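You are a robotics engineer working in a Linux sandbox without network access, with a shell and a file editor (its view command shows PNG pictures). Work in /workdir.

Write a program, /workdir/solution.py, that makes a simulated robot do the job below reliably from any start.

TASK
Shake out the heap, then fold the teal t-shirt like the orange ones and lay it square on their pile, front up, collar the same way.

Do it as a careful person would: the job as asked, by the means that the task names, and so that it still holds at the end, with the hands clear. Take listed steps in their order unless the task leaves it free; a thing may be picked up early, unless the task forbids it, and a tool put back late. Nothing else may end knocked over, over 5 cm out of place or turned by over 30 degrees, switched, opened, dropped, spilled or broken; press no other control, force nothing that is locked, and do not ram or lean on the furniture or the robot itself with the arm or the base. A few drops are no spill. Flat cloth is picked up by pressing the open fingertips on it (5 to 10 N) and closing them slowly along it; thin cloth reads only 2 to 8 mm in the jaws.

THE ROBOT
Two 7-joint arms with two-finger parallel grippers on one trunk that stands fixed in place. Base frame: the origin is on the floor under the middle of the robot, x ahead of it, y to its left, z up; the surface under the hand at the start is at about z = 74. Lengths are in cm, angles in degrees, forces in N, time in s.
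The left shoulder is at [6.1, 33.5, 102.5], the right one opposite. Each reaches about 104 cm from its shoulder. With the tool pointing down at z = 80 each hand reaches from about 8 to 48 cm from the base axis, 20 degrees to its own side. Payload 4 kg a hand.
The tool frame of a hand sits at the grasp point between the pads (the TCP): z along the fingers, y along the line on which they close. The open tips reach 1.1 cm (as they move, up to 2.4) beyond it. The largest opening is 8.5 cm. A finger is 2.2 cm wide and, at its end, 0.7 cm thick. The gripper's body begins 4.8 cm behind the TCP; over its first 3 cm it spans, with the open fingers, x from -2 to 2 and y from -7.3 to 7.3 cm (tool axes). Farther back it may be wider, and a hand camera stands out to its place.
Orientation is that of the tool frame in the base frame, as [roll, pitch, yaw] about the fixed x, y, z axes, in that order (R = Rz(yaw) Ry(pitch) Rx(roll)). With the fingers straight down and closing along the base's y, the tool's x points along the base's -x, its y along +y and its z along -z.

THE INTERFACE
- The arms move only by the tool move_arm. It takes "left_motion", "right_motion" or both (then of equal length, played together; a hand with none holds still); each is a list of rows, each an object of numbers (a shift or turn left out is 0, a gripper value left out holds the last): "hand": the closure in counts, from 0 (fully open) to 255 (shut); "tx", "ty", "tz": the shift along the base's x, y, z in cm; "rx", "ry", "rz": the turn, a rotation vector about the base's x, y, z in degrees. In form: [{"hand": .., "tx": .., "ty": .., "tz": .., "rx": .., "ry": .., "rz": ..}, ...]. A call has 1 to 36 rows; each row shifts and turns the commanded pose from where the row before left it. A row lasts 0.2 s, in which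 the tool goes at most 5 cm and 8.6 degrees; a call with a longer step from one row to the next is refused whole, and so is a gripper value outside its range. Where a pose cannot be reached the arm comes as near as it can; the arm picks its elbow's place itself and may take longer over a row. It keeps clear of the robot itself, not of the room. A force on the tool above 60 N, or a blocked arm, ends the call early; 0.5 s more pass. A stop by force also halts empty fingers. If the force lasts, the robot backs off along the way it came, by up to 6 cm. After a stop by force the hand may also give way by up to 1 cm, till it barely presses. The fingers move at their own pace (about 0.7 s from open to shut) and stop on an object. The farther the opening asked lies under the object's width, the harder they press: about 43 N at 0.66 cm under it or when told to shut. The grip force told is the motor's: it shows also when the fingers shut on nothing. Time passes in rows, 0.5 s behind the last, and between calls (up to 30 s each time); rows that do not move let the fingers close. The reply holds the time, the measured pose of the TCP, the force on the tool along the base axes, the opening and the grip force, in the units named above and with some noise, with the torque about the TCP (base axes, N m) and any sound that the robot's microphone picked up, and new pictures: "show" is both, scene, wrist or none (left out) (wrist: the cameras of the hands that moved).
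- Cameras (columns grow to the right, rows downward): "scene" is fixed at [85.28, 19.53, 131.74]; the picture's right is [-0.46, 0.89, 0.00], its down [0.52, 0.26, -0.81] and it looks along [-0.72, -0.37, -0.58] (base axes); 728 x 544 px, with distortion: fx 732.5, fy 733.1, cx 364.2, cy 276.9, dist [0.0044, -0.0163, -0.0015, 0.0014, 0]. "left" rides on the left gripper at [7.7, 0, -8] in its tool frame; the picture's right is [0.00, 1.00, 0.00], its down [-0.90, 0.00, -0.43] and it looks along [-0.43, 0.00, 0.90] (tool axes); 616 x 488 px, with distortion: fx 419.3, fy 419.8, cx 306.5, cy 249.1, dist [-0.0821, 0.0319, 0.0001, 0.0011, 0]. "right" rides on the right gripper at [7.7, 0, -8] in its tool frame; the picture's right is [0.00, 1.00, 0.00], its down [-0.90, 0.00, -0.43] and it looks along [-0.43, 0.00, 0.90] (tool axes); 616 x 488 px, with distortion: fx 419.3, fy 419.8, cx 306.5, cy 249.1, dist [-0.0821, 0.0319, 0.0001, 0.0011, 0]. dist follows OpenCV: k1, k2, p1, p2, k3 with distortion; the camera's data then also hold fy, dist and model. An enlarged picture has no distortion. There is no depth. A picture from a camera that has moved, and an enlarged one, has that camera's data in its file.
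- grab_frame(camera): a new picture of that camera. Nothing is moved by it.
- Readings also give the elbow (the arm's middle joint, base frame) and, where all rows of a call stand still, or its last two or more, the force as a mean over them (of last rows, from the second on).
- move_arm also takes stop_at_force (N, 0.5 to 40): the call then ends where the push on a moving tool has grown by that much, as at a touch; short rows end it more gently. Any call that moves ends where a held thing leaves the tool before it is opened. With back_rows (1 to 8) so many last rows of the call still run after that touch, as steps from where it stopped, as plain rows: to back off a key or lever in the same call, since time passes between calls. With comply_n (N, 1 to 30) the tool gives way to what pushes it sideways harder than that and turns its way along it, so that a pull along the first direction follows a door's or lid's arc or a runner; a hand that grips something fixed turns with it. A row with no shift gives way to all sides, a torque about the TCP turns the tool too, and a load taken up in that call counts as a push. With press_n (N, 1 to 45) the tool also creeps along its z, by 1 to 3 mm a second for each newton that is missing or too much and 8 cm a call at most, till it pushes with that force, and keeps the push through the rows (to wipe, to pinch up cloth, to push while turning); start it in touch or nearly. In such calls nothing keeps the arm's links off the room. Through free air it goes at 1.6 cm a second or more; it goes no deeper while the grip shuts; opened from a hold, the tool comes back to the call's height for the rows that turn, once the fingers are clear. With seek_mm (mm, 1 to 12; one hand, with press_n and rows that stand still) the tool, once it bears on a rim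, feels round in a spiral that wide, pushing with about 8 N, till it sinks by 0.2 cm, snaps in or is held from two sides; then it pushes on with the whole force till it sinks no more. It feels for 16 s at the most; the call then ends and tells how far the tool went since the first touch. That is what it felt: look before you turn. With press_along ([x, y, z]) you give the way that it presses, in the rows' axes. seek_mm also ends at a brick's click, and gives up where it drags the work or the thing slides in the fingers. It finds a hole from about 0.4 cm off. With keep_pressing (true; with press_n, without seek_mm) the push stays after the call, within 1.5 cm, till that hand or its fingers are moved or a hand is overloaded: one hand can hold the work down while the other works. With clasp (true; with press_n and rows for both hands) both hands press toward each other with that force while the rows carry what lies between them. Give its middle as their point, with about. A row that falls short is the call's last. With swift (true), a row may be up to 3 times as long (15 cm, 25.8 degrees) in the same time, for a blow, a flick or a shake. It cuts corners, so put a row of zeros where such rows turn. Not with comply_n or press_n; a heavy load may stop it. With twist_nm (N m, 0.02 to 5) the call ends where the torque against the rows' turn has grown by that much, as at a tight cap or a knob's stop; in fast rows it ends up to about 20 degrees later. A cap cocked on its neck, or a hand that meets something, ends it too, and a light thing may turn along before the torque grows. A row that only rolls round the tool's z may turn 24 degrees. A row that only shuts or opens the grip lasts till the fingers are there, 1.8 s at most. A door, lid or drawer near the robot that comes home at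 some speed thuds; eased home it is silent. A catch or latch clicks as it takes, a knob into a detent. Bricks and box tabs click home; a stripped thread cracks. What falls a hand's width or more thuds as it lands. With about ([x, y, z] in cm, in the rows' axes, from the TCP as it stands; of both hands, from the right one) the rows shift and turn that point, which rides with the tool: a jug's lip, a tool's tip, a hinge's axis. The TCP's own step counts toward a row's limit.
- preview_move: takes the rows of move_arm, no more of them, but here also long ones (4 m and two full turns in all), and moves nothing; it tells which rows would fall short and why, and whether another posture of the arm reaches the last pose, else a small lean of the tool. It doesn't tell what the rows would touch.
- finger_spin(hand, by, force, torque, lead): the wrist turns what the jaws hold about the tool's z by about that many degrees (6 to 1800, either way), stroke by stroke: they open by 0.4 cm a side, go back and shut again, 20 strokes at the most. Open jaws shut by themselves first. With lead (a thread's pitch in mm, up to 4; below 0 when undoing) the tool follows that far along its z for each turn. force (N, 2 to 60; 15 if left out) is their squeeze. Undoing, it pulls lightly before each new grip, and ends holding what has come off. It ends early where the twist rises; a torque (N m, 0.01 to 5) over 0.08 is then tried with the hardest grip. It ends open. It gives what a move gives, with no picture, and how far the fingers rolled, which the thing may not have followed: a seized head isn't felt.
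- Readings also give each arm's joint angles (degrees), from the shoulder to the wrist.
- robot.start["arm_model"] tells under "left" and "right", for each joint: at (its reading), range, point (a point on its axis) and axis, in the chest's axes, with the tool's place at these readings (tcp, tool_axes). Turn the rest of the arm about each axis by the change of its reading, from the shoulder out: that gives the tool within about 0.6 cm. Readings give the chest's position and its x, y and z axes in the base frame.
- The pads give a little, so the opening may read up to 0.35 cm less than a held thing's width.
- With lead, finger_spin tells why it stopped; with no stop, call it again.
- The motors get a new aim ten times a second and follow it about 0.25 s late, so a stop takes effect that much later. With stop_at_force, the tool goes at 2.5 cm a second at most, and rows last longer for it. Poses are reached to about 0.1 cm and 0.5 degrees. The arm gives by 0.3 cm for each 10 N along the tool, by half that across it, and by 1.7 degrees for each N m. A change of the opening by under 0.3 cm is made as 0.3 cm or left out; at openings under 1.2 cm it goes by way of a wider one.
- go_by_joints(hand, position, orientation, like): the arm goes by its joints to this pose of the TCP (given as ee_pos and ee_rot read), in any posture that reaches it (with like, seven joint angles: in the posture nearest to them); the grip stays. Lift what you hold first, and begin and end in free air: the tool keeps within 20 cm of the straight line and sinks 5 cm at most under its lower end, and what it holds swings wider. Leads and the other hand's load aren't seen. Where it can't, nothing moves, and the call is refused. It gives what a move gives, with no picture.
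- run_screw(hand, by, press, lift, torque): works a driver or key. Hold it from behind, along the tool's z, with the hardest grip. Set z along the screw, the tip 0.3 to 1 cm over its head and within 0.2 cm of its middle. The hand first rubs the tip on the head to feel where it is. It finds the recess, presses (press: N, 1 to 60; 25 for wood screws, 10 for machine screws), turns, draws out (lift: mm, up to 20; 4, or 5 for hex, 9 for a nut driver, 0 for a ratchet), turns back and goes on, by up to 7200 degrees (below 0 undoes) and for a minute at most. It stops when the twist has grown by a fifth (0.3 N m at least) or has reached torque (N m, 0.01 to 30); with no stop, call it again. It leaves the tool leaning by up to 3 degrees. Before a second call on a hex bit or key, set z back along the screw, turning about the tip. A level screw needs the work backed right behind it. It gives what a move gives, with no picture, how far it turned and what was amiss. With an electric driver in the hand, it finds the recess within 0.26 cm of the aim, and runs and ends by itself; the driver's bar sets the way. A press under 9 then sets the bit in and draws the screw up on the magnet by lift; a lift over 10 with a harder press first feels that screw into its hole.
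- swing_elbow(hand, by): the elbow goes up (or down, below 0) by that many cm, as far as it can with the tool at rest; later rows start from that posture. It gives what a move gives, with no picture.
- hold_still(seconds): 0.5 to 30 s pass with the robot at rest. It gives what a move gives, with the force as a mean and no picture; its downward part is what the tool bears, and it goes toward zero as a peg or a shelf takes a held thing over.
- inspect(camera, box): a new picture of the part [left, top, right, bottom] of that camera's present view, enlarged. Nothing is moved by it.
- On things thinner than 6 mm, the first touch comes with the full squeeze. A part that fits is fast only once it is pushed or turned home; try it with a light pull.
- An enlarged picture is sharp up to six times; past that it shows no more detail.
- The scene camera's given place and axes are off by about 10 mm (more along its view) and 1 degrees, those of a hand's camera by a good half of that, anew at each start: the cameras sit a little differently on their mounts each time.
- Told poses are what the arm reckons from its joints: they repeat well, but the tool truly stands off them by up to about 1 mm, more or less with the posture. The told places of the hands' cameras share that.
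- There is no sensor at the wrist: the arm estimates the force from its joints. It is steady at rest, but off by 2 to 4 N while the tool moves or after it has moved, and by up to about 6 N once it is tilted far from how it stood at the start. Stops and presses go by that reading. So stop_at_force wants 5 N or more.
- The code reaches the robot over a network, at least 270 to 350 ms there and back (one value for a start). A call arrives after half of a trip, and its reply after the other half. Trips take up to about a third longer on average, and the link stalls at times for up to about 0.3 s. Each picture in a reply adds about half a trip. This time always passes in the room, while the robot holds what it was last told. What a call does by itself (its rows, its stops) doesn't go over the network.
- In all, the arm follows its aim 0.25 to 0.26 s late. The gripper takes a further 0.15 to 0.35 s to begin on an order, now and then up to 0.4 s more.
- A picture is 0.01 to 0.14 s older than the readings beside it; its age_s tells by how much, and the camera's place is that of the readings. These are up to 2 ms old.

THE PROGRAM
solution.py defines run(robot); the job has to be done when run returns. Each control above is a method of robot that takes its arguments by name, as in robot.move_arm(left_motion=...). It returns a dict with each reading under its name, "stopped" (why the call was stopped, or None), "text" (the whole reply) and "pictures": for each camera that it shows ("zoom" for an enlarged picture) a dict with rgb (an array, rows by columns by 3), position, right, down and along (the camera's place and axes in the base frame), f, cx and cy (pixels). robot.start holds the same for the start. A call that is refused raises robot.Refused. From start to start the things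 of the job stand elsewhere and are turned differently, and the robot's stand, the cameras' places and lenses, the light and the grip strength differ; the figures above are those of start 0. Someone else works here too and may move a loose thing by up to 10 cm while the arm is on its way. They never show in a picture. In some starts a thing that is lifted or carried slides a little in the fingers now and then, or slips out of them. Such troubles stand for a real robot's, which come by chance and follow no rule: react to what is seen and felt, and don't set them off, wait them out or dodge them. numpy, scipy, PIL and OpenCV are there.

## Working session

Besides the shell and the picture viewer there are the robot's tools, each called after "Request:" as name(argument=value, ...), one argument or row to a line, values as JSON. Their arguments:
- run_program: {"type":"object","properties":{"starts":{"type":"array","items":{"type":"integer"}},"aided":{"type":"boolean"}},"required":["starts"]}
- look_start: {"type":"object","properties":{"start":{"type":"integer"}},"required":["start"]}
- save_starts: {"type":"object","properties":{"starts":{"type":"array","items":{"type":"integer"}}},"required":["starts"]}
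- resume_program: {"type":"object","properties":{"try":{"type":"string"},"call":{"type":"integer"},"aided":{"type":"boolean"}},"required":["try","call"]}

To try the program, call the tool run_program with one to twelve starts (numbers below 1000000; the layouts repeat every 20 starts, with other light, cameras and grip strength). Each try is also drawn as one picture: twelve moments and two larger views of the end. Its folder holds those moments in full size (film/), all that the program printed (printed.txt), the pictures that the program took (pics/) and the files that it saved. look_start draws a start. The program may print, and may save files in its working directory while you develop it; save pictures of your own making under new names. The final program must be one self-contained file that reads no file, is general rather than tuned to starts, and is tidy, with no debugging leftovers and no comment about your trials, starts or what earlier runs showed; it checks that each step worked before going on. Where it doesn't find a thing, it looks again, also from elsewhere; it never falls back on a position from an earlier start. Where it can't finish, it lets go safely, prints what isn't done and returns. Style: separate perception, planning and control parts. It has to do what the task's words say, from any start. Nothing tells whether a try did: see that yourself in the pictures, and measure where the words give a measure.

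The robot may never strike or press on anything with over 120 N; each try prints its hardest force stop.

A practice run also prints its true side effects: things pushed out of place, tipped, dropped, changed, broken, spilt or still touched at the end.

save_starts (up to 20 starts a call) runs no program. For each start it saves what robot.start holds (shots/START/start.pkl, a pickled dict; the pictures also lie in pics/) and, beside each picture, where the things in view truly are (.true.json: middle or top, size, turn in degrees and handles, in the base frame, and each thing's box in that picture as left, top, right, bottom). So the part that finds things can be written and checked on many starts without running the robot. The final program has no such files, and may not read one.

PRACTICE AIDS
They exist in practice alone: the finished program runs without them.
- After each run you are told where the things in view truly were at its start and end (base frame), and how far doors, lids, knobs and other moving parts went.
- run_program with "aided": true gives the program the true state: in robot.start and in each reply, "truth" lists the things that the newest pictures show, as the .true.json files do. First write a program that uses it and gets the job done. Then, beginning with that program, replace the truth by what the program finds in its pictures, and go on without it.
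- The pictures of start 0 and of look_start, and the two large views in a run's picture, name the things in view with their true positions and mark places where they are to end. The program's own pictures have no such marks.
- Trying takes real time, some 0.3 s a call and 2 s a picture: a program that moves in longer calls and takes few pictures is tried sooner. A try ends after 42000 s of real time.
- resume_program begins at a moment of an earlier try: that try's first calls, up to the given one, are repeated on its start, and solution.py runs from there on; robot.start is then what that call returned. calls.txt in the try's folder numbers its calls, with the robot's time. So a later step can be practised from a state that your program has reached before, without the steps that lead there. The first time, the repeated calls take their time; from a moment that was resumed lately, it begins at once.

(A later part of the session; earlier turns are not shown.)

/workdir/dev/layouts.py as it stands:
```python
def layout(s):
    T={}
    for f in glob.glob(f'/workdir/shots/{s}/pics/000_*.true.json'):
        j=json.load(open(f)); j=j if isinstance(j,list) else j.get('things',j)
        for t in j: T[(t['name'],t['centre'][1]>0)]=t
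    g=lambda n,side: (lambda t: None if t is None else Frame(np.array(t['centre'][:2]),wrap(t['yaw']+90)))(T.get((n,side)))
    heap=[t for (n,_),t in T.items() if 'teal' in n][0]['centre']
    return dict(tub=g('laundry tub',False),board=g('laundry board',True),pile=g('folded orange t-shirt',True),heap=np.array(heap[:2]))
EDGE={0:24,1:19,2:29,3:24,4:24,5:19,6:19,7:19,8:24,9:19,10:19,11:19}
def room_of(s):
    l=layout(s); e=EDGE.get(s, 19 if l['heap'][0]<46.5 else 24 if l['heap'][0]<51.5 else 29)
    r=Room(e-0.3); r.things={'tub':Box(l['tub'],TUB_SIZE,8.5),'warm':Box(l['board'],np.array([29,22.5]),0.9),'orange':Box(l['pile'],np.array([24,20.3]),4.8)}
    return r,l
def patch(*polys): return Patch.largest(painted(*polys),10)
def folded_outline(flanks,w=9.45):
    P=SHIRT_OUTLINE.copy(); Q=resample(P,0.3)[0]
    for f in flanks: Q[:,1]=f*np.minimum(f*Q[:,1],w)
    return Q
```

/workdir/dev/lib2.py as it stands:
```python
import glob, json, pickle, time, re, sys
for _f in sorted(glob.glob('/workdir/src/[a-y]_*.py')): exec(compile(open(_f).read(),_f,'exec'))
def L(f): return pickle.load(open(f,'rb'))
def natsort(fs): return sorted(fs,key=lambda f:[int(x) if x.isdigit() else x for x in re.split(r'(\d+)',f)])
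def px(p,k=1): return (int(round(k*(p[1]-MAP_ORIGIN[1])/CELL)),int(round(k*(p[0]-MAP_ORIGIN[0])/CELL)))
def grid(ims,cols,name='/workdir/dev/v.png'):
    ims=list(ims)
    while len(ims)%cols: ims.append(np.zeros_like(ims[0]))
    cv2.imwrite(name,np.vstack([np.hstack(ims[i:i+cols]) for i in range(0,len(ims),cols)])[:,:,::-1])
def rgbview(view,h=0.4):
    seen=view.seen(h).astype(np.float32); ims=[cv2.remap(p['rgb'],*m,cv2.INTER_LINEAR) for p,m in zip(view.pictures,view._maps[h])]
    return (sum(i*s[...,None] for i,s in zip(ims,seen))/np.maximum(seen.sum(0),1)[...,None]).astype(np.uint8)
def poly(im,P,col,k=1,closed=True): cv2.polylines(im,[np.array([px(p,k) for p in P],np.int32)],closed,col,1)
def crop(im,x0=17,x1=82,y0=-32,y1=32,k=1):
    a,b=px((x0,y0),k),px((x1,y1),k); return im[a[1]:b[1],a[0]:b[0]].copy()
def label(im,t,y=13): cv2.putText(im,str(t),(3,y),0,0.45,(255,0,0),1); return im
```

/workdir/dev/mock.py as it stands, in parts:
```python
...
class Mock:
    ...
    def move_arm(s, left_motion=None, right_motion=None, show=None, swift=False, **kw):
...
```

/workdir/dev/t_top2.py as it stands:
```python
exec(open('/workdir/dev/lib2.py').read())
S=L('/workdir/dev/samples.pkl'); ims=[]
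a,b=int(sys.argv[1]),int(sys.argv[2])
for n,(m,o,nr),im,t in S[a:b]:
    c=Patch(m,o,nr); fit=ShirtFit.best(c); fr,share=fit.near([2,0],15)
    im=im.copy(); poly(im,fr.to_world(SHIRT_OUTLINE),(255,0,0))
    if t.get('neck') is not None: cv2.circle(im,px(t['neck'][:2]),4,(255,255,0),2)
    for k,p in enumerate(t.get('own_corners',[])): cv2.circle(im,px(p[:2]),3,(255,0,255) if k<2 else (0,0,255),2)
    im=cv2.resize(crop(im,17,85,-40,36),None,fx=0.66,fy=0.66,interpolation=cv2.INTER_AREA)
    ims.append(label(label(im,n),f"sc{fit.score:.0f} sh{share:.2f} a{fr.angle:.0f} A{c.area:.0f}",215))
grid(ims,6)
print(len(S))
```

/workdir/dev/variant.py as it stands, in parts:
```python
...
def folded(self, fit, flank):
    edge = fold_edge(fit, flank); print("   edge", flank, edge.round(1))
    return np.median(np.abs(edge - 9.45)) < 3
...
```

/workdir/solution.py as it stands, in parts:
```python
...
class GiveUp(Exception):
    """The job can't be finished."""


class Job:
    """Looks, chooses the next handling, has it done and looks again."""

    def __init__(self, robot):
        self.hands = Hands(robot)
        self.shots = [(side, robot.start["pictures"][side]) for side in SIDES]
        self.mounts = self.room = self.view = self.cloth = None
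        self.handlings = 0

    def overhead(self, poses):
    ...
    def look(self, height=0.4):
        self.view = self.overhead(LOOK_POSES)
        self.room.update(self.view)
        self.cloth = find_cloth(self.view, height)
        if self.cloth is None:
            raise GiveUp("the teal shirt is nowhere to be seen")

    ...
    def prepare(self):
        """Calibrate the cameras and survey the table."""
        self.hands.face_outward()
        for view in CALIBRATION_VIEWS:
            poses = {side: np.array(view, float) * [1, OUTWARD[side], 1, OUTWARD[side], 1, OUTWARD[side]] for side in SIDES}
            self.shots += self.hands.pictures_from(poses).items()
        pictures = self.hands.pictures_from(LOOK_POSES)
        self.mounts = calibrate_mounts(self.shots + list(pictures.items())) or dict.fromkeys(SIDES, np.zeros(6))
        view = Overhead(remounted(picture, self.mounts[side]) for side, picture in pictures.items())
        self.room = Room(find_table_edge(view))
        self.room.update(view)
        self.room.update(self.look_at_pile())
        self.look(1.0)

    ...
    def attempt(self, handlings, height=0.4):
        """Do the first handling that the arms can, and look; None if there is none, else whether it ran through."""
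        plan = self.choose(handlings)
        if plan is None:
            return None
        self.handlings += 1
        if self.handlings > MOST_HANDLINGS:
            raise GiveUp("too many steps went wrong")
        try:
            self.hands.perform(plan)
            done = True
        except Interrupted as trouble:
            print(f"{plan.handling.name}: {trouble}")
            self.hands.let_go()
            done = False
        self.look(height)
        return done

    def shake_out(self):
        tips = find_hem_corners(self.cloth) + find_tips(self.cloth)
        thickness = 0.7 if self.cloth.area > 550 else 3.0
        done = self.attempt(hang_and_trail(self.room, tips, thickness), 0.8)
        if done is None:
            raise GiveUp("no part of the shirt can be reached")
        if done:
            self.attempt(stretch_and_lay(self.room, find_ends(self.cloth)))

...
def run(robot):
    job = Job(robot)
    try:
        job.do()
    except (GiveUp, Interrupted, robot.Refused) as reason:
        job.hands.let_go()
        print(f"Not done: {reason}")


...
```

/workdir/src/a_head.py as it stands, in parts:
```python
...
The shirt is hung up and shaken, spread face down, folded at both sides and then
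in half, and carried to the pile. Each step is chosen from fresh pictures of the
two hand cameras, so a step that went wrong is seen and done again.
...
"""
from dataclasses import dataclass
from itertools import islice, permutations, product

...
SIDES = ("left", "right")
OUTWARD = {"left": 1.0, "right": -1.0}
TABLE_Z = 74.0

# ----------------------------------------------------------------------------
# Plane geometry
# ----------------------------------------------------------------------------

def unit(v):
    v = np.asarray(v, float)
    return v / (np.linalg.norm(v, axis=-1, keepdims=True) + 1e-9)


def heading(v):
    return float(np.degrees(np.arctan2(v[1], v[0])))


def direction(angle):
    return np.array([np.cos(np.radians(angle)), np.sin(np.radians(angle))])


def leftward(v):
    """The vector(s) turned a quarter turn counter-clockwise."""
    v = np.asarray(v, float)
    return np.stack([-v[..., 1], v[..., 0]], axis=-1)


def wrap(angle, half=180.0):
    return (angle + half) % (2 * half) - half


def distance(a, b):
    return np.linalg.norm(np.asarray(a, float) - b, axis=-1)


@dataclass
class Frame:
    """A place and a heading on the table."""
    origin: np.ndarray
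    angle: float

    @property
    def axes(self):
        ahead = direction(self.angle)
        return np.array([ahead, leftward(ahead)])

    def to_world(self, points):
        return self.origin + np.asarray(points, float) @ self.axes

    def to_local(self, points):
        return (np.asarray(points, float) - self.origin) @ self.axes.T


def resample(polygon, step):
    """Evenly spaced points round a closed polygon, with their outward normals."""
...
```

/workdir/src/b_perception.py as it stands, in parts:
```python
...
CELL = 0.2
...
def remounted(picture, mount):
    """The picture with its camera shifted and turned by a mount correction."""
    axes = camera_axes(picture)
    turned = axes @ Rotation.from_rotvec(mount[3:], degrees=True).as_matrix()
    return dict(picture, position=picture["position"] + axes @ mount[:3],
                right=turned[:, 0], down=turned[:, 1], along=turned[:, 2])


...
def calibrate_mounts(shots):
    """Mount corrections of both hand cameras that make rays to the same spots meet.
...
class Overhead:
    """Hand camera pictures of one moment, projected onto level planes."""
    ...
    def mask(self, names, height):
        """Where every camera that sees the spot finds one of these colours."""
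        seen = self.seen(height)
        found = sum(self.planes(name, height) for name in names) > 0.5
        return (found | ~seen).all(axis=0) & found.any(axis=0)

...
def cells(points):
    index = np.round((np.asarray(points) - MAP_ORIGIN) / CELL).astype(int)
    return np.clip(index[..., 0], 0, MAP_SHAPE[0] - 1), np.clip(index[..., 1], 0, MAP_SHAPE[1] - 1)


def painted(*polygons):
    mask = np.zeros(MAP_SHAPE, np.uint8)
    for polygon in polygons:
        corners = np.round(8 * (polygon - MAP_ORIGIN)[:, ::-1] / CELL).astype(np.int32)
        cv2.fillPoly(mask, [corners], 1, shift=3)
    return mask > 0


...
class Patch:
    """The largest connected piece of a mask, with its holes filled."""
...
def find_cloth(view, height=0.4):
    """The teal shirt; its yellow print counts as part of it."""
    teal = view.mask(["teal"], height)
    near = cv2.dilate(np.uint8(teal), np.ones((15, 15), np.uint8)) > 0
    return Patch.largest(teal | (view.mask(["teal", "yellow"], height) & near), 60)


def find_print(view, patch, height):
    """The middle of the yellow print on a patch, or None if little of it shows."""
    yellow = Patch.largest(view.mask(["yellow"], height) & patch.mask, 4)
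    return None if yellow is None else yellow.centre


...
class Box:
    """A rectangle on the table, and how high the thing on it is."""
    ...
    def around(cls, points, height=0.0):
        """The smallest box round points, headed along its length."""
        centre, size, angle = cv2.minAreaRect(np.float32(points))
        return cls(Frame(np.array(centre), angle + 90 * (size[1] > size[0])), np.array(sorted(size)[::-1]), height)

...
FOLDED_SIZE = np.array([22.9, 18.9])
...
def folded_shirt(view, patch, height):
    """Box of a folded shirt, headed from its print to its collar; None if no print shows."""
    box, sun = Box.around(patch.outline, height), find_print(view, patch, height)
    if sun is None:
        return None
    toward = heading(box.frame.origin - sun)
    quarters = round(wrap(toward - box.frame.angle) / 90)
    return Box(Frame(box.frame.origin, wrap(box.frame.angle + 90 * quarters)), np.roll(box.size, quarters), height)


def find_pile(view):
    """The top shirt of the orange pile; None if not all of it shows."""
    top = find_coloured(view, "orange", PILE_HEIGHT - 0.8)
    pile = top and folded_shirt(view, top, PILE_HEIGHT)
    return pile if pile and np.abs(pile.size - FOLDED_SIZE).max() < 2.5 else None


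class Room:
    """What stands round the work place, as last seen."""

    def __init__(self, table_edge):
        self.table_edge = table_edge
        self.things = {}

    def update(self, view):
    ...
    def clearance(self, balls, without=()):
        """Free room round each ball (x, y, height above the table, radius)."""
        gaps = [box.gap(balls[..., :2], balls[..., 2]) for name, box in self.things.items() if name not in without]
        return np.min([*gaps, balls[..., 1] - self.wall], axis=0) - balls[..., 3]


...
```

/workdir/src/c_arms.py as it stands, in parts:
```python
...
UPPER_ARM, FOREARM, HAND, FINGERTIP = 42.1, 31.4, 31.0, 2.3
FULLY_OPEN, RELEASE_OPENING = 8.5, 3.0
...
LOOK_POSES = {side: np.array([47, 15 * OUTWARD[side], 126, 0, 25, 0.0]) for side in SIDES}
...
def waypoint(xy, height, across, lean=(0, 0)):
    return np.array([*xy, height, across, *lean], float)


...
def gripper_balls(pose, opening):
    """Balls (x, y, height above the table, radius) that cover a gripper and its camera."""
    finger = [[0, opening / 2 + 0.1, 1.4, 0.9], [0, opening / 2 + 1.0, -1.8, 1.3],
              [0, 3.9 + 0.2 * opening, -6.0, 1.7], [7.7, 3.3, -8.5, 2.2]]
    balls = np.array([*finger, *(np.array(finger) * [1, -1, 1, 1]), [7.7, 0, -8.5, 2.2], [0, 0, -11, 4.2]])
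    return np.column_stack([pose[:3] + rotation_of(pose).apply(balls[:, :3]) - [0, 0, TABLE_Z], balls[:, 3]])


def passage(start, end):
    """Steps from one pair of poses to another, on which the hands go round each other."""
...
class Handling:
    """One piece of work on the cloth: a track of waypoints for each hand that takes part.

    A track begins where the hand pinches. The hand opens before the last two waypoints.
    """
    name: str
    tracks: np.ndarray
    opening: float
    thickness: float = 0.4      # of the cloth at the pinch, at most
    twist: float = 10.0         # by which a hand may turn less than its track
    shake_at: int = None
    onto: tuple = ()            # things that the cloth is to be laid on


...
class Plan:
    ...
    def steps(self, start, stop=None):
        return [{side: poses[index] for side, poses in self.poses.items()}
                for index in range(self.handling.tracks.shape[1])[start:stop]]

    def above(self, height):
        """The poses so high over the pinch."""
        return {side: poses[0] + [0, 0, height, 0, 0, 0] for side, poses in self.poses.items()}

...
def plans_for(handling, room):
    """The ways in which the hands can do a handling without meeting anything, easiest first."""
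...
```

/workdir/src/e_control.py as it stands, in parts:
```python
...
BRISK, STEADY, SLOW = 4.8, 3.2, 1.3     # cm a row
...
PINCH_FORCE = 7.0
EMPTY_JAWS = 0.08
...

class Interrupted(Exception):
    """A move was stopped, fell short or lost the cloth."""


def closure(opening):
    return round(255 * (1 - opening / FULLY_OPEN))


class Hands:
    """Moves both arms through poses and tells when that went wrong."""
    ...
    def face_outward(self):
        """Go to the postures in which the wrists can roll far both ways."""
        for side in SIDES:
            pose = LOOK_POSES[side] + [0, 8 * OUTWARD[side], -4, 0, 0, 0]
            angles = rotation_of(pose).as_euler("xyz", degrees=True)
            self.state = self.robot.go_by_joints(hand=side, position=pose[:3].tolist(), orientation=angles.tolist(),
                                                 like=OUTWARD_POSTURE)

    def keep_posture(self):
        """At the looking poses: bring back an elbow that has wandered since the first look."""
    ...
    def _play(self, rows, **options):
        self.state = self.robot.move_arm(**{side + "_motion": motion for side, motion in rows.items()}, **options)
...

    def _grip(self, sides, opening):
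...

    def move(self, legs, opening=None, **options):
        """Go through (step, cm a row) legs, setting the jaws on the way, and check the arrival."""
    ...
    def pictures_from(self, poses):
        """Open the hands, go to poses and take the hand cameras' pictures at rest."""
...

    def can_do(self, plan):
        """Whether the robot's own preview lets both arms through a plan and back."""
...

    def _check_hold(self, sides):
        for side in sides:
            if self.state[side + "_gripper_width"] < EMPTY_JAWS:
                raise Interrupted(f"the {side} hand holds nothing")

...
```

View /workdir/dev/v.png

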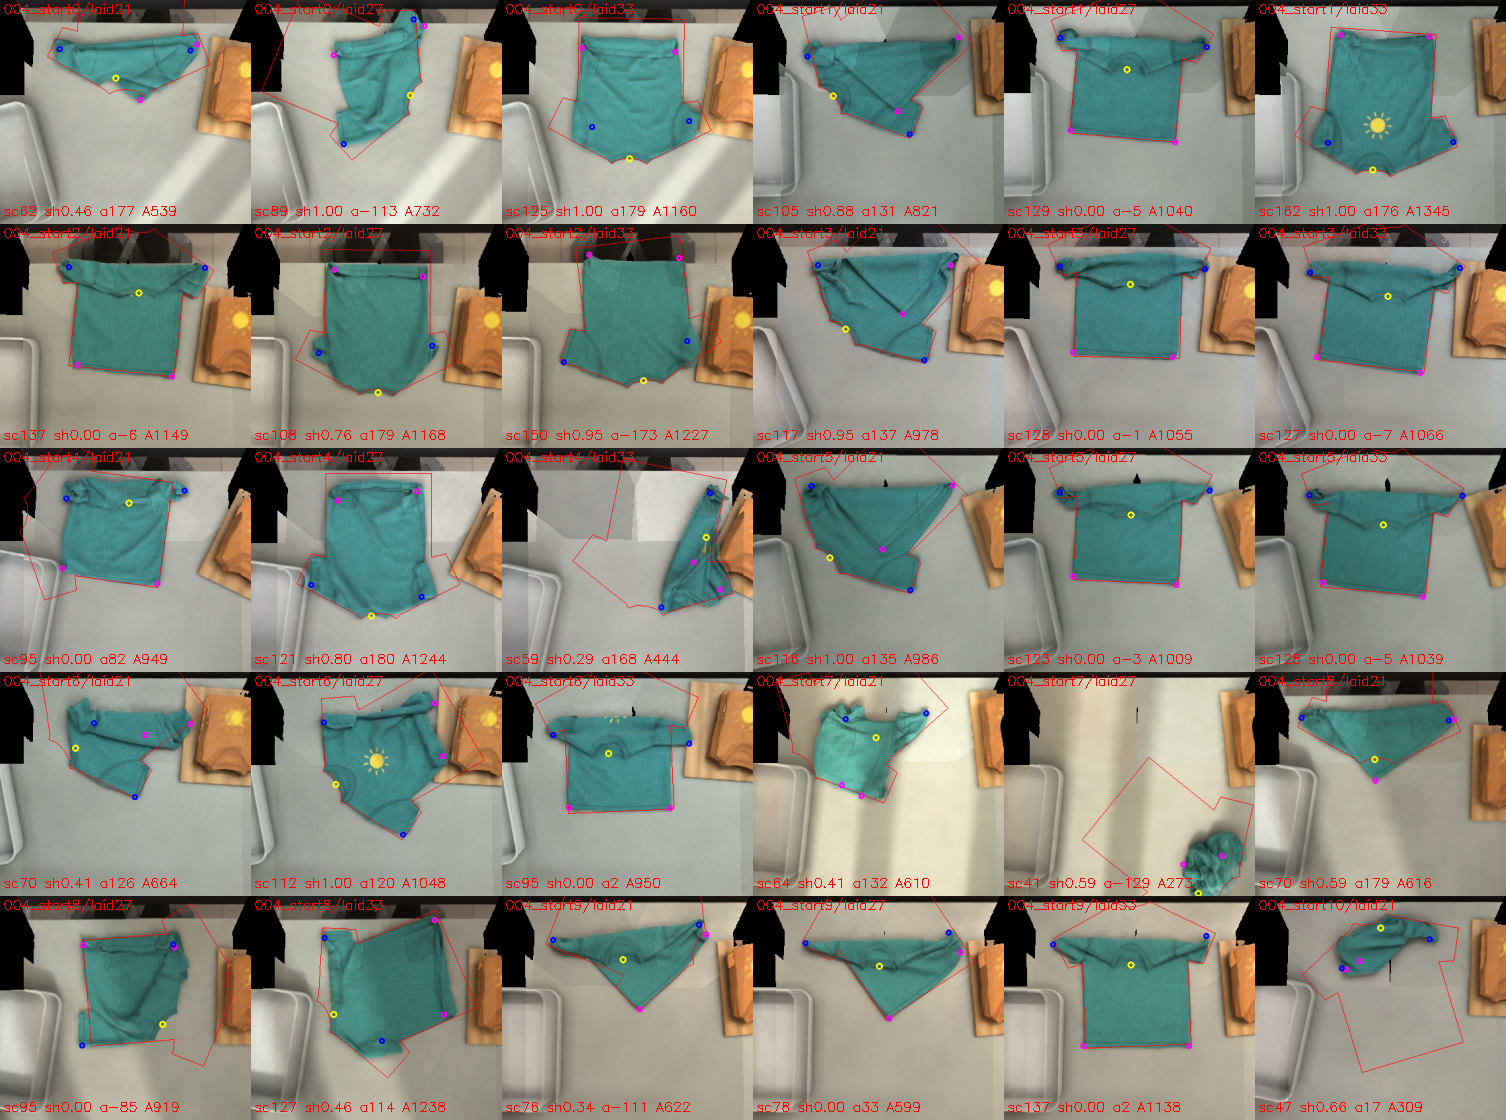

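```bash
cd /workdir && python dev/t_top2.py 30 55
```

```text
55
```

View /workdir/dev/v.png

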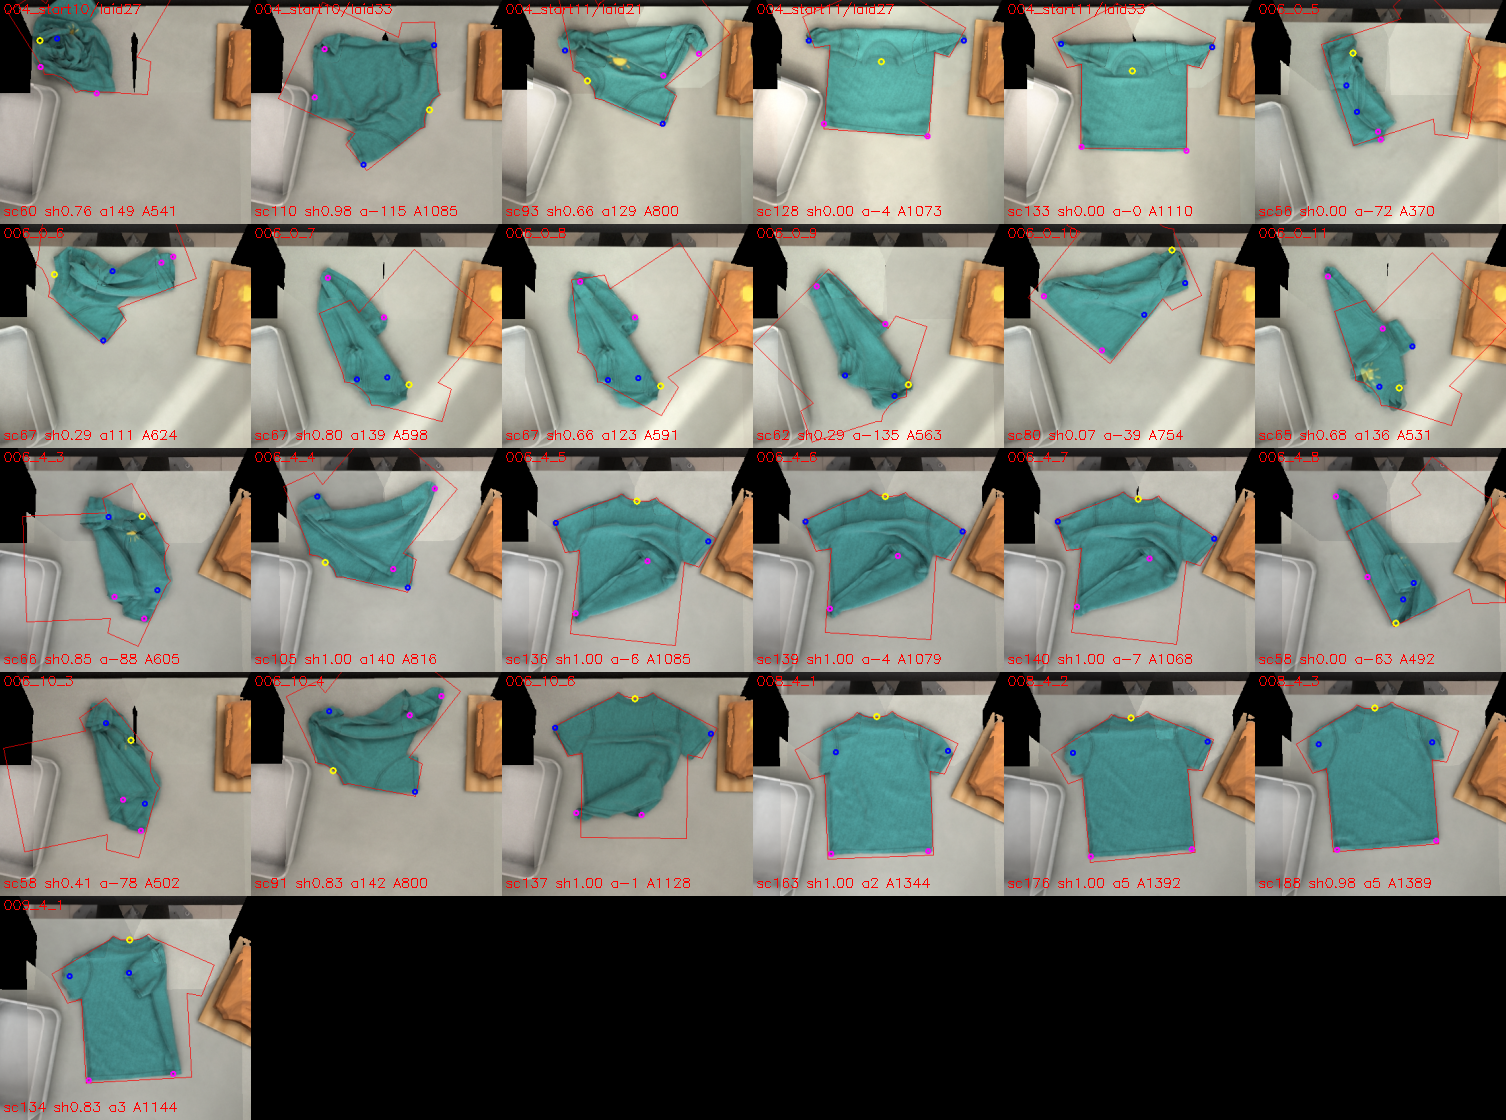

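```bash
cd /workdir && cat runs/00[4-9]_start*/printed.txt | grep -o "} [^N|][^|]*|" | sort | uniq -c | sort -rn | head; grep -h -v "^   t=\|^LOOK\|^DO\|^   fit" runs/006_start*/printed.txt | cut -c1-150 | sort | uniq -c | sort -rn | head -20; cat runs/009_start4/printed.txt | cut -c1-330 | head -40; python - <<'EOF'
import json
j=json.load(open('/workdir/shots/4/pics/000_left.true.json')); print(json.dumps(j)[:1800])
EOF
```

```text
      6 } stopped in row 2 (right hand): the arm was blocked; the commanded pose is now the measured one |
      5 } stopped in row 2 (right hand): the arm was blocked (upper arm on something outside); the commanded pose is now the measured one |
      2 } stopped in row 6 (right hand): the arm was blocked; the commanded pose is now the measured one |
      2 } stopped in row 5 (right hand): the arm was blocked; the commanded pose is now the measured one |
      2 } stopped in row 25 (right hand): the arm was blocked (upper arm on something outside); the commanded pose is now the measured one |
      2 } stopped in row 21 (right hand): the arm was blocked (upper arm on something outside); the commanded pose is now the measured one |
      2 } stopped in row 13 (right hand): the arm was blocked (upper arm on something outside); the commanded pose is now the measured one |
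      1 } stopped in row 3 (right hand): the arm was blocked (upper arm on something outside); the commanded pose is now the measured one |
      1 } stopped in row 26 (right hand): the arm was blocked; the commanded pose is now the measured one |
      1 } stopped in row 26 (right hand): the arm was blocked (upper arm on something outside); the commanded pose is now the measured one |
    280    no plan <genexpr>
    188 shake out: the left hand holds nothing
     74 shake out: the right hand holds nothing
     12 Not done: dev time limit
     12                                                                                                                                                       
      2 stretch: the right hand holds nothing
      2 lay open: stopped in row 6 (right hand): the arm was blocked; the commanded pose is now the measured one
      2 lay open: stopped in row 5 (right hand): the arm was blocked; the commanded pose is now the measured one
      2 lay open: stopped in row 25 (right hand): the arm was blocked (upper arm on something outside); the commanded pose is now the measured one
      2 lay open: stopped in row 21 (right hand): the arm was blocked (upper arm on something outside); the commanded pose is now the measured one
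      2 lay open: stopped in row 13 (right hand): the arm was blocked (upper arm on something outside); the commanded pose is now the measured one
      1 stretch: stopped in row 15 (right hand): the held thing left the tool; the commanded pose is now the measured one
      1 lay open: the right hand holds nothing
      1 lay open: stopped in row 26 (right hand): the arm was blocked; the commanded pose is now the measured one
      1 lay open: stopped in row 26 (right hand): the arm was blocked (upper arm on something outside); the commanded pose is now the measured one
      1 lay open: stopped in row 23 (right hand): the arm was blocked (upper arm on something outside); the commanded pose is now the measured one
      1 lay open: stopped in row 11 (right hand): the arm was blocked (upper arm on something outside); the commanded pose is now the measured one
   frame [28.7 -2.3] 5.5 edges [21.3 24.1 24.  22.1 19.7 16.  16.  15.9 15.8 15.6 15.6] [19.5 20.6 20.6 19.3 15.6 15.7 15.9 15.9 15.9 15.9 15.9]
DO fold a flank {'right': ([40.0, 21.1, 76.3, 5.5, 0.0, 0.0], [42.0, 0.3, 78.1, 5.5, -1.4, 14.9]), 'left': ([67.6, 15.8, 76.3, 5.5, 0.0, 0.0], [68.1, 10.9, 78.1, 5.5, -1.4, 14.9])}
   t=195.5 real=402 n=23 {} None | l [67.7, 15.7, 77.0] F[-1.5, 1.9, 1.1] w4.2 g0.0 q7=-36.8 el[44, 31, 121] | r [40.0, 21.0, 77.0] F[0.6, -0.9, -0.9] w4.2 g0.1 q7=-73.6 el[35, -8, 120] |
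   t=198.5 real=427 n=3 {'press_n': 7.0} None | r [40.1, 21.1, 76.6] F[0.3, -1.4, 6.0] w0.28 g37.4 q7=-73.3 el[35, -7, 119] | l [67.8, 15.7, 76.6] F[-2.1, 2.4, 6.7] w0.2 g37.0 q7=-36.6 el[44, 31, 121] |
   t=201.5 real=500 n=11 {'show': 'scene'} None | l [68.0, 10.9, 77.6] F[-0.4, 1.9, 1.7] w0.2 g36.9 q7=-40.9 el[44, 20, 116] | r [41.8, 0.3, 77.5] F[0.1, -1.4, -2.2] w0.28 g36.7 q7=-67.1 el[39, -31, 129] |
   t=203.1 real=539 n=1 {} None | r [41.9, 0.3, 77.6] F[-0.6, -0.1, -2.7] w3.0 g0.0 q7=-67.2 el[39, -31, 129] | l [68.1, 11.0, 77.6] F[-1.2, 2.0, 1.3] w3.0 g0.1 q7=-40.7 el[44, 20, 116] |
   t=205.0 real=582 n=6 {} None | l [68.2, 7.4, 90.2] F[-0.9, 1.7, 0.3] w3.0 g0.1 q7=-40.4 el[41, 18, 121] | r [42.3, -3.3, 90.1] F[-0.5, -0.1, -1.9] w3.0 g0.1 q7=-57.4 el[33, -37, 134] |
   t=208.2 real=586 n=11 {'show': 'wrist'} None | l [47.0, 15.0, 125.9] F[-0.6, 0.4, 3.2] w8.53 g0.0 q7=-34.4 el[10, 33, 144] | r [47.0, -15.0, 126.0] F[-0.7, -0.2, -1.5] w8.53 g0.0 q7=-43.9 el[14, -37, 144] |
LOOK 1 active 18 {'own_corners': [[70.8, 12.4, 75.1], [72.7, -13.1, 75.0], [41.3, -19.0, 74.1], [40.3, -0.9, 75.7]], 'neck': [30.2, -0.8, 74.2], 'lies_open': 0.77, 'top_z': 77.1}
   frame [28.1  0.1] 3.1 edges [ 9.5  9.5  9.4  9.3  9.9 10.3 10.6 10.9 11.5 12.  12.2] [20.6 21.5 21.9 20.8 16.3 16.3 16.3 16.2 16.1 16.1 15.9]
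   preview refuses fold a flank {'left': [43.0, -20.0, 76.0, -177.0, 0.0, 0.0], 'right': [69.0, -12.0, 76.0, 3.0, 0.0, 0.0]}
DO fold a flank {'right': ([42.7, -19.7, 76.3, 180.5, 0.0, 0.0], [41.8, -2.1, 78.1, 183.1, 0.8, -15.0]), 'left': ([68.7, -12.3, 76.2, 3.1, 16.0, -2.0], [69.1, -6.5, 78.1, 3.1, 0.8, -15.0])}
   t=213.4 real=593 n=34 {} stopped in row 10 (right hand): the arm was blocked (upper arm on something outside); the commanded pose is now the measured one | l [56.6, 8.7, 113.5] F[-0.8, 2.0, 3.5] w4.2 g0.1 q7=-44.1 el[22, 30, 141] | r [43.1, -19.2, 114.2] F[0.4, -0.3, -2.0] w4.15 g0.1 q7=12.6 el[13, -43, 143] |
fold a flank: stopped in row 10 (right hand): the arm was blocked (upper arm on something outside); the commanded pose is now the measured one
   t=214.9 real=595 n=1 {} None | l [56.6, 8.7, 113.5] F[-0.6, 2.0, 3.3] w4.53 g0.1 q7=-44.1 el[22, 30, 141] | r [43.1, -19.2, 114.2] F[0.6, -0.2, -1.8] w4.47 g0.2 q7=12.6 el[13, -43, 143] |
   t=215.8 real=596 n=1 {} None | l [56.6, 8.7, 113.5] F[-0.7, 2.0, 3.4] w4.53 g0.1 q7=-44.1 el[22, 30, 141] | r [43.0, -19.2, 114.2] F[0.4, -0.3, -1.9] w4.47 g0.1 q7=12.6 el[13, -43, 143] |
   t=218.5 real=600 n=9 {'show': 'wrist'} None | l [47.0, 15.0, 126.0] F[-0.4, 2.3, 2.8] w8.53 g0.2 q7=-34.4 el[10, 33, 144] | r [47.0, -15.0, 126.0] F[1.2, 0.0, -2.6] w8.47 g0.0 q7=-42.5 el[14, -37, 144] |
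LOOK 2 active 24 {'own_corners': [[70.8, 12.4, 75.1], [72.7, -13.1, 75.0], [41.3, -19.0, 74.1], [40.3, -0.9, 75.7]], 'neck': [30.2, -0.8, 74.2], 'lies_open': 0.77, 'top_z': 77.1}
   frame [28.2 -0.1] 3.5 edges [ 9.7  9.7  9.6  9.4 10.  10.4 10.6 11.  11.4 11.9 12.2] [20.6 21.5 21.7 20.6 16.3 16.2 16.1 16.2 16.1 16.  15.9]
DO fold in half {'left': ([31.1, 3.5, 76.3, -86.5, 0.0, 0.0], [63.2, 5.5, 78.5, -86.5, 0.0, 0.0]), 'right': ([34.1, -10.7, 76.3, 93.5, 0.0, 0.0], [62.0, -9.0, 78.5, 93.5, 0.0, 0.0])}
   t=225.5 real=624 n=24 {} None | l [30.7, 5.3, 77.6] F[-1.8, 31.0, 4.0] w5.2 g0.1 q7=1.3 el[30, 23, 136] | r [33.9, -12.1, 77.3] F[2.7, -31.2, -3.8] w5.28 g0.0 q7=-4.8 el[38, -37, 130] |
fold in half: a hand fell short
   t=226.9 real=657 n=1 {} None | l [30.7, 5.3, 77.5] F[-2.6, 31.5, 3.7] w4.53 g0.1 q7=1.2 el[30, 23, 136] | r [33.8, -12.1, 77.3] F[3.2, -31.2, -4.1] w4.47 g0.0 q7=-5.1 el[38, -37, 130] |
   t=228.8 real=677 n=6 {} None | l [31.2, 5.1, 93.9] F[-2.3, 35.9, 5.2] w4.53 g0.0 q7=21.6 el[20, 32, 142] | r [34.2, -12.1, 93.8] F[1.9, -34.3, -6.8] w4.47 g0.1 q7=15.4 el[29, -44, 136] |
   t=232.6 real=682 n=15 {'show': 'wrist'} None | l [47.0, 13.4, 126.1] F[0.8, 0.9, 0.9] w8.53 g0.1 q7=-33.7 el[14, 32, 144] | r [46.9, -13.6, 126.5] F[-0.4, -0.3, -2.6] w8.47 g0.1 q7=-44.2 el[18, -36, 143] |
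                                                                                                                                                                                                                                                                                                                                          
Traceback (most recent call last):
  File "solution.py", line 1320, in run
    try: experiment(robot)
         ~~~~~~~~~~^^^^^^^
  File "solution.py", line 1315, in experiment
    job.attempt(fold_in_half(fit), 1.2)
    ~~~~~~~~~~~^^^^^^^^^^^^^^^^^^^^^^^^
  File "solution.py", line 1116, in attempt
    self.look(height)
    ~~~~~~~~~^^^^^^^^
{"time_s": 0.0, "things": [{"name": "teal t-shirt", "centre": [48.5, -1.3, 77.4], "corners": [[38.0, 1.6, 74.2], [48.4, -10.6, 74.7], [58.9, -2.2, 74.7], [47.9, 10.7, 75.1]], "top_z": 85.7, "own_corners": [[47.8, -5.7, 74.1], [45.8, -0.7, 74.2], [47.5, 10.3, 74.1], [54.3, -5.2, 74.1]], "lies_open": 0.18, "neck": [48.6, 1.6, 79.7], "box": [-14, -7, 216, 245]}, {"name": "folded orange t-shirt", "centre": [45.9, 36.0, 78.0], "size": [18.9, 22.9, 2.1], "yaw": -115.0, "tilt": 0, "foot_top_z": [77.0, 79.0], "box": [386, -8, 628, 247]}, {"name": "folded orange t-shirt", "centre": [46.7, 36.3, 75.9], "size": [18.9, 22.9, 2.1], "yaw": -117.0, "tilt": 0, "foot_top_z": [74.9, 77.0], "box": [384, 63, 557, 244]}, {"name": "laundry board", "centre": [46.6, 36.2, 74.4], "size": [22.5, 29.0, 0.9], "yaw": -116.0, "tilt": 0, "foot_top_z": [74.0, 74.9], "box": [329, -8, 576, 293]}, {"name": "laundry tub", "centre": [65.4, -33.8, 78.2], "size": [20.0, 32.0, 8.5], "yaw": -100.0, "tilt": 0, "foot_top_z": [74.0, 82.5]}]}
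```

```bash
cd /workdir && cp -r src dev/old/src_009 && python - <<'EOF'
import re
p='src/b_perception.py'; s=open(p).read()
i=s.index('# ----------------------------------------------------------------------------\n# Perception: the shirt\'s shape')
s=s[:i]+'''# ----------------------------------------------------------------------------
# Perception: the shirt's shape
# ----------------------------------------------------------------------------

# The flat shirt in its own frame: from the collar's tips down to the hem, and sideways.
SHIRT_LENGTH, HALF_WIDTH = 43.4, 15.9
TOP_EDGE = np.array([[1.7, 0], [1.3, 3.2], [0, 5.4], [1.2, 6.6], [4.6, 13.1], [10.5, 24.7]])
HALF_OUTLINE = np.array([*TOP_EDGE, [19.6, 20.4], [18.6, HALF_WIDTH], [SHIRT_LENGTH, HALF_WIDTH]])
SHIRT_OUTLINE = np.vstack([HALF_OUTLINE, HALF_OUTLINE[:0:-1] * [1, -1]])
SHIRT_POINTS, SHIRT_NORMALS = resample(SHIRT_OUTLINE, 0.8)
TELLING = np.where(SHIRT_POINTS[:, 0] < 4.6, 1.6, 1.0)
ON_BODY = (np.abs(SHIRT_POINTS[:, 1]) < 13.1) | (SHIRT_POINTS[:, 0] > 22)
CUFF = np.array([13.5, 23.3])
SEAM_END = np.array([SHIRT_LENGTH - 2.5, HALF_WIDTH])
FLANKS = (1, -1)


def mirrored(point, flank):
    """A point of the shirt on its flank +1 or -1."""
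    return np.asarray(point, float) * [1, flank]


def on_top_edge(sideways):
    return np.array([np.interp(abs(sideways), TOP_EDGE[:, 1], TOP_EDGE[:, 0]), sideways])


def edge_point(cloth, near, outward, span):
    """Where the line through a point leaves the cloth, if within span of that point."""
    line = near + np.arange(span, -span, -0.1)[:, None] * direction(outward)
    inside = cloth.mask[cells(line)]
    return None if inside[0] or not inside.any() else line[inside.argmax()]


def edge_points(cloth, frame, spots, outward, span):
    """The edge points near spots of a frame, along a heading in that frame; None unless all are there."""
    edges = [edge_point(cloth, near, frame.angle + outward, span) for near in frame.to_world(spots)]
    return None if any(edge is None for edge in edges) else np.array(edges)


def tip_at(cloth, point):
    """The nearest point of the cloth's outline and the heading in which it sticks out."""
    tip, points = cloth.outline[distance(cloth.outline, point).argmin()], cloth.points
    return tip, heading(tip - points[distance(points, tip) < 4].mean(axis=0))


def find_tips(cloth):
    """Points that stick out of the cloth, with the heading in which they do; farthest out first."""
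    tips = []
    for tip in cloth.outline[np.argsort(-distance(cloth.outline, cloth.centre))]:
        if all(distance(tip, other) > 6 for other, _ in tips):
            tips.append(tip_at(cloth, tip))
    return tips


def find_hem_corners(cloth):
    """Square corners between two long straight edges, as tips; the cleanest first."""
    ring = cloth.outline
    legs = [np.stack([np.roll(ring, way * steps, axis=0) - ring for steps in range(4, 37, 4)]) for way in (1, -1)]
    ways = [unit(leg[-1]) for leg in legs]
    crooked = np.max([np.abs(np.sum(leg * leftward(way), axis=-1)).max(axis=0) for leg, way in zip(legs, ways)], axis=0)
    skew = np.abs(np.sum(ways[0] * ways[1], axis=1))
    convex = np.sum((ways[0] + ways[1]) * cloth.normals, axis=1) < 0
    corners = []
    for index in np.argsort(crooked + skew):
        if convex[index] and crooked[index] < 0.8 and skew[index] < 0.25:
            if all(distance(ring[index], other) > 6 for other, _ in corners):
                corners.append(tip_at(cloth, ring[index]))
    return corners


def find_ends(cloth):
    """The two tips of the cloth that lie farthest apart."""
    apart = distance(cloth.outline[:, None], cloth.outline)
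    return [tip_at(cloth, cloth.outline[index]) for index in np.unravel_index(apart.argmax(), apart.shape)]


@dataclass
class Hold:
    """Two points of the top edge or of the hem, from which the shirt will hang open."""
    spots: np.ndarray       # in the shirt's own frame
    edges: np.ndarray       # on the table
    outward: float          # heading out of the cloth there

    @property
    def sense(self):
        """+1 at the hem, -1 at the top edge."""
        return np.sign(self.spots[0, 0] - SHIRT_LENGTH / 2)


class ShirtFit:
    """The flat shirt's outline laid over the part of the cloth's outline that it matches."""

    def __init__(self, cloth, frame, folded_flank=0):
        self.cloth, self.frame = cloth, frame
        self.tree = cKDTree(np.hstack([cloth.outline, 1.5 * cloth.normals]))
        self.unfolded = folded_flank * SHIRT_POINTS[:, 1] < 7
        for reach in (3.0, 2.0, 1.4, 1.0, 0.8, 0.8):
            self.frame = self._aligned(self.frame, TELLING * self.unfolded, reach)
        self.gaps = self._nearest(self.frame)[0]
        self.covered = (painted(self.frame.to_world(SHIRT_OUTLINE)) & cloth.mask).sum() * CELL ** 2
        self.score = 0.8 * np.exp(-(self.gaps / 1.1) ** 2) @ (TELLING * self.unfolded) + 0.04 * self.covered

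    @classmethod
    def best(cls, cloth, folded_flank=0):
        """Try the outline at all places along the cloth's own, and keep the best."""
        tree = cKDTree(np.hstack([cloth.outline, 2.5 * cloth.normals]))
        points, normals = SHIRT_POINTS[::4], SHIRT_NORMALS[::4]
        frames = []
        for i, j in product(range(0, len(cloth.outline), 5), range(0, len(points), 2)):
            frame = Frame(np.zeros(2), heading(cloth.normals[i]) - heading(normals[j]))
            frames.append(Frame(cloth.outline[i] - frame.to_world(points[j]), frame.angle))
        laid = np.array([np.hstack([f.to_world(points), 2.5 * normals @ f.axes]) for f in frames])
        gaps = tree.query(laid, distance_upper_bound=4.0)[0]
        starts = []
        for index in np.argsort(-np.exp(-(gaps / 2.0) ** 2) @ TELLING[::4])[:200]:
            frame = frames[index]
            if all(distance(frame.origin, f.origin) > 3 or abs(wrap(frame.angle - f.angle)) > 12 for f in starts):
                starts.append(frame)
        return max((cls(cloth, frame, folded_flank) for frame in starts[:20]), key=lambda fit: fit.score)

    def _nearest(self, frame):
        return self.tree.query(np.hstack([frame.to_world(SHIRT_POINTS), 1.5 * SHIRT_NORMALS @ frame.axes]))

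    def _aligned(self, frame, weights, reach):
        gaps, index = self._nearest(frame)
        points, normals = frame.to_world(SHIRT_POINTS), self.cloth.normals[index]
        weights = weights * np.exp(-(gaps / reach) ** 2) + 1e-9
        pivot = np.average(points, axis=0, weights=weights)
        rows = np.column_stack([normals, np.sum(leftward(points - pivot) * normals, axis=1)])
        errors = np.sum((self.cloth.outline[index] - points) * normals, axis=1)
        step = np.linalg.solve((rows.T * weights) @ rows + np.diag([0.3, 0.3, 30]), (rows.T * weights) @ errors)
        turn = Frame(pivot + step[:2], np.degrees(step[2]))
        return Frame(turn.to_world(frame.origin - pivot), wrap(frame.angle + turn.angle))

    def _near(self, spot, radius):
        """The frame that fits best round one spot of the shirt, and the share that matches there."""
        nearness = distance(SHIRT_POINTS, spot) / radius
        frame = self.frame
        for reach in (2.0, 1.2, 0.8):
            frame = self._aligned(frame, np.exp(-(nearness / 1.6) ** 2), reach)
        return frame, float(np.mean(self._nearest(frame)[0][nearness < 1] < 0.9))

    def _shoulder(self, frame, flank, widest):
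        """The spot and edge point farthest out on a shoulder up to which the top edge lies straight."""
        for out in np.arange(widest, 9.5, -1.0):
            spots = [on_top_edge(flank * (out + more)) for more in (0, -1.5, 1.5)]
            edges = edge_points(self.cloth, frame, spots, 180, 1.6)
            if edges is not None:
                return spots[0], edges[0]
        return None

    def shoulder_hold(self, widest):
        """The hold on both shoulders, if they and the collar lie free."""
        frame, share = self._near(TOP_EDGE[0], 15)
        shoulders = [self._shoulder(frame, flank, widest) for flank in FLANKS]
        if self.score < 85 or share < 0.75 or None in shoulders:
            return None
        return Hold(*map(np.array, zip(*shoulders)), frame.angle + 180)

    def hem_hold(self):
        """The hold on both ends of the hem, if it lies free."""
        frame, share = self._near([SHIRT_LENGTH, 0], 22)
        spots = np.array([[SHIRT_LENGTH, flank * (HALF_WIDTH - 1.8)] for flank in FLANKS])
        edges = edge_points(self.cloth, frame, spots, 0, 2.0)
        return None if self.score < 100 or share < 0.8 or edges is None else Hold(spots, edges, frame.angle)

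    @property
    def body_is_flat(self):
        """Whether collar, sides and hem are those of the shirt lying open, as far as it isn't folded."""
        return np.mean(self.gaps[ON_BODY & self.unfolded] < 1.4) > 0.92 and self.cloth.area - self.covered < 70

    def flank_edges(self, flank):
        """Edge points on the sleeve and by the hem of an open flank, or None."""
        outward = self.frame.angle + 90 * flank
        edges = [edge_point(self.cloth, self.frame.to_world(mirrored(spot, flank)), outward, span)
                 for spot, span in ((CUFF, 9.0), (SEAM_END, 2.5))]
        return None if any(edge is None for edge in edges) else np.array(edges)

    def sleeve_reach(self):
        """How far out the shorter-looking sleeve lies."""
        return min(side_edge(self.cloth, self.frame, flank)[2] for flank in FLANKS)


STATIONS = np.arange(6.5, SHIRT_LENGTH - 1, 3.5)


def side_edge(cloth, frame, flank):
    """How far out the cloth reaches on one flank, at the stations from shoulder to hem."""
    down, sideways = frame.to_local(cloth.outline).T
    return np.array([(flank * sideways[np.abs(down - station) < 1]).max(initial=0) for station in STATIONS])


@dataclass
class Strip:
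    """The shirt with both flanks folded in. Its frame lies at the collar's tips, on its middle line."""
    frame: Frame
    length: float
    widths: np.ndarray
    collar_offset: float

    @classmethod
    def of(cls, cloth, angle):
        """Measure a strip that runs about along a heading from its collar."""
        frame = Box.around(cloth.outline).frame
        frame = Frame(frame.origin, angle + wrap(frame.angle - angle, 90))
        for _ in range(2):
            frame = Frame(frame.to_world([frame.to_local(cloth.outline)[:, 0].min(), 0]), frame.angle)
            left, right = (side_edge(cloth, frame, flank) for flank in FLANKS)
            slope, offset = np.polyfit(STATIONS, (left - right) / 2, 1)
            frame = Frame(frame.to_world([0, offset]), frame.angle + np.degrees(slope))
        down, sideways = frame.to_local(cloth.outline).T
        tips = [sideways[half][down[half].argmin()] for half in (sideways > 0, sideways < 0)]
        return cls(frame, float(np.median(down[down > down.max() - 2.5])), left + right, float(np.mean(tips)))
'''
open(p,'w').write(s)
EOF
cat > src/d_handlings.py <<'EOF'


# ----------------------------------------------------------------------------
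# Planning: what the fingertips do with the cloth
# ----------------------------------------------------------------------------

@dataclass
class Bite:
    """How open jaws stand on an edge: their opening, and how far the outer finger is outside it."""
    opening: float
    outside: float

    @property
    def depth(self):
        return self.opening - self.outside

    def at(self, edge, outward, height=0.0):
        return waypoint(edge - (self.opening / 2 - self.outside) * direction(outward), height, outward)


THIN_BITE, THICK_BITE = Bite(3.6, 0.2), Bite(4.8, 0.6)
HANG_HEIGHT = 60.0
FOLDED_HEIGHT = 2.0
FLAP_SLACK = (4.8, 2.0)     # by which the fingertips stop short of the mirrored cuff and seam
HEM_SLACK = 3.0             # the same for the hem


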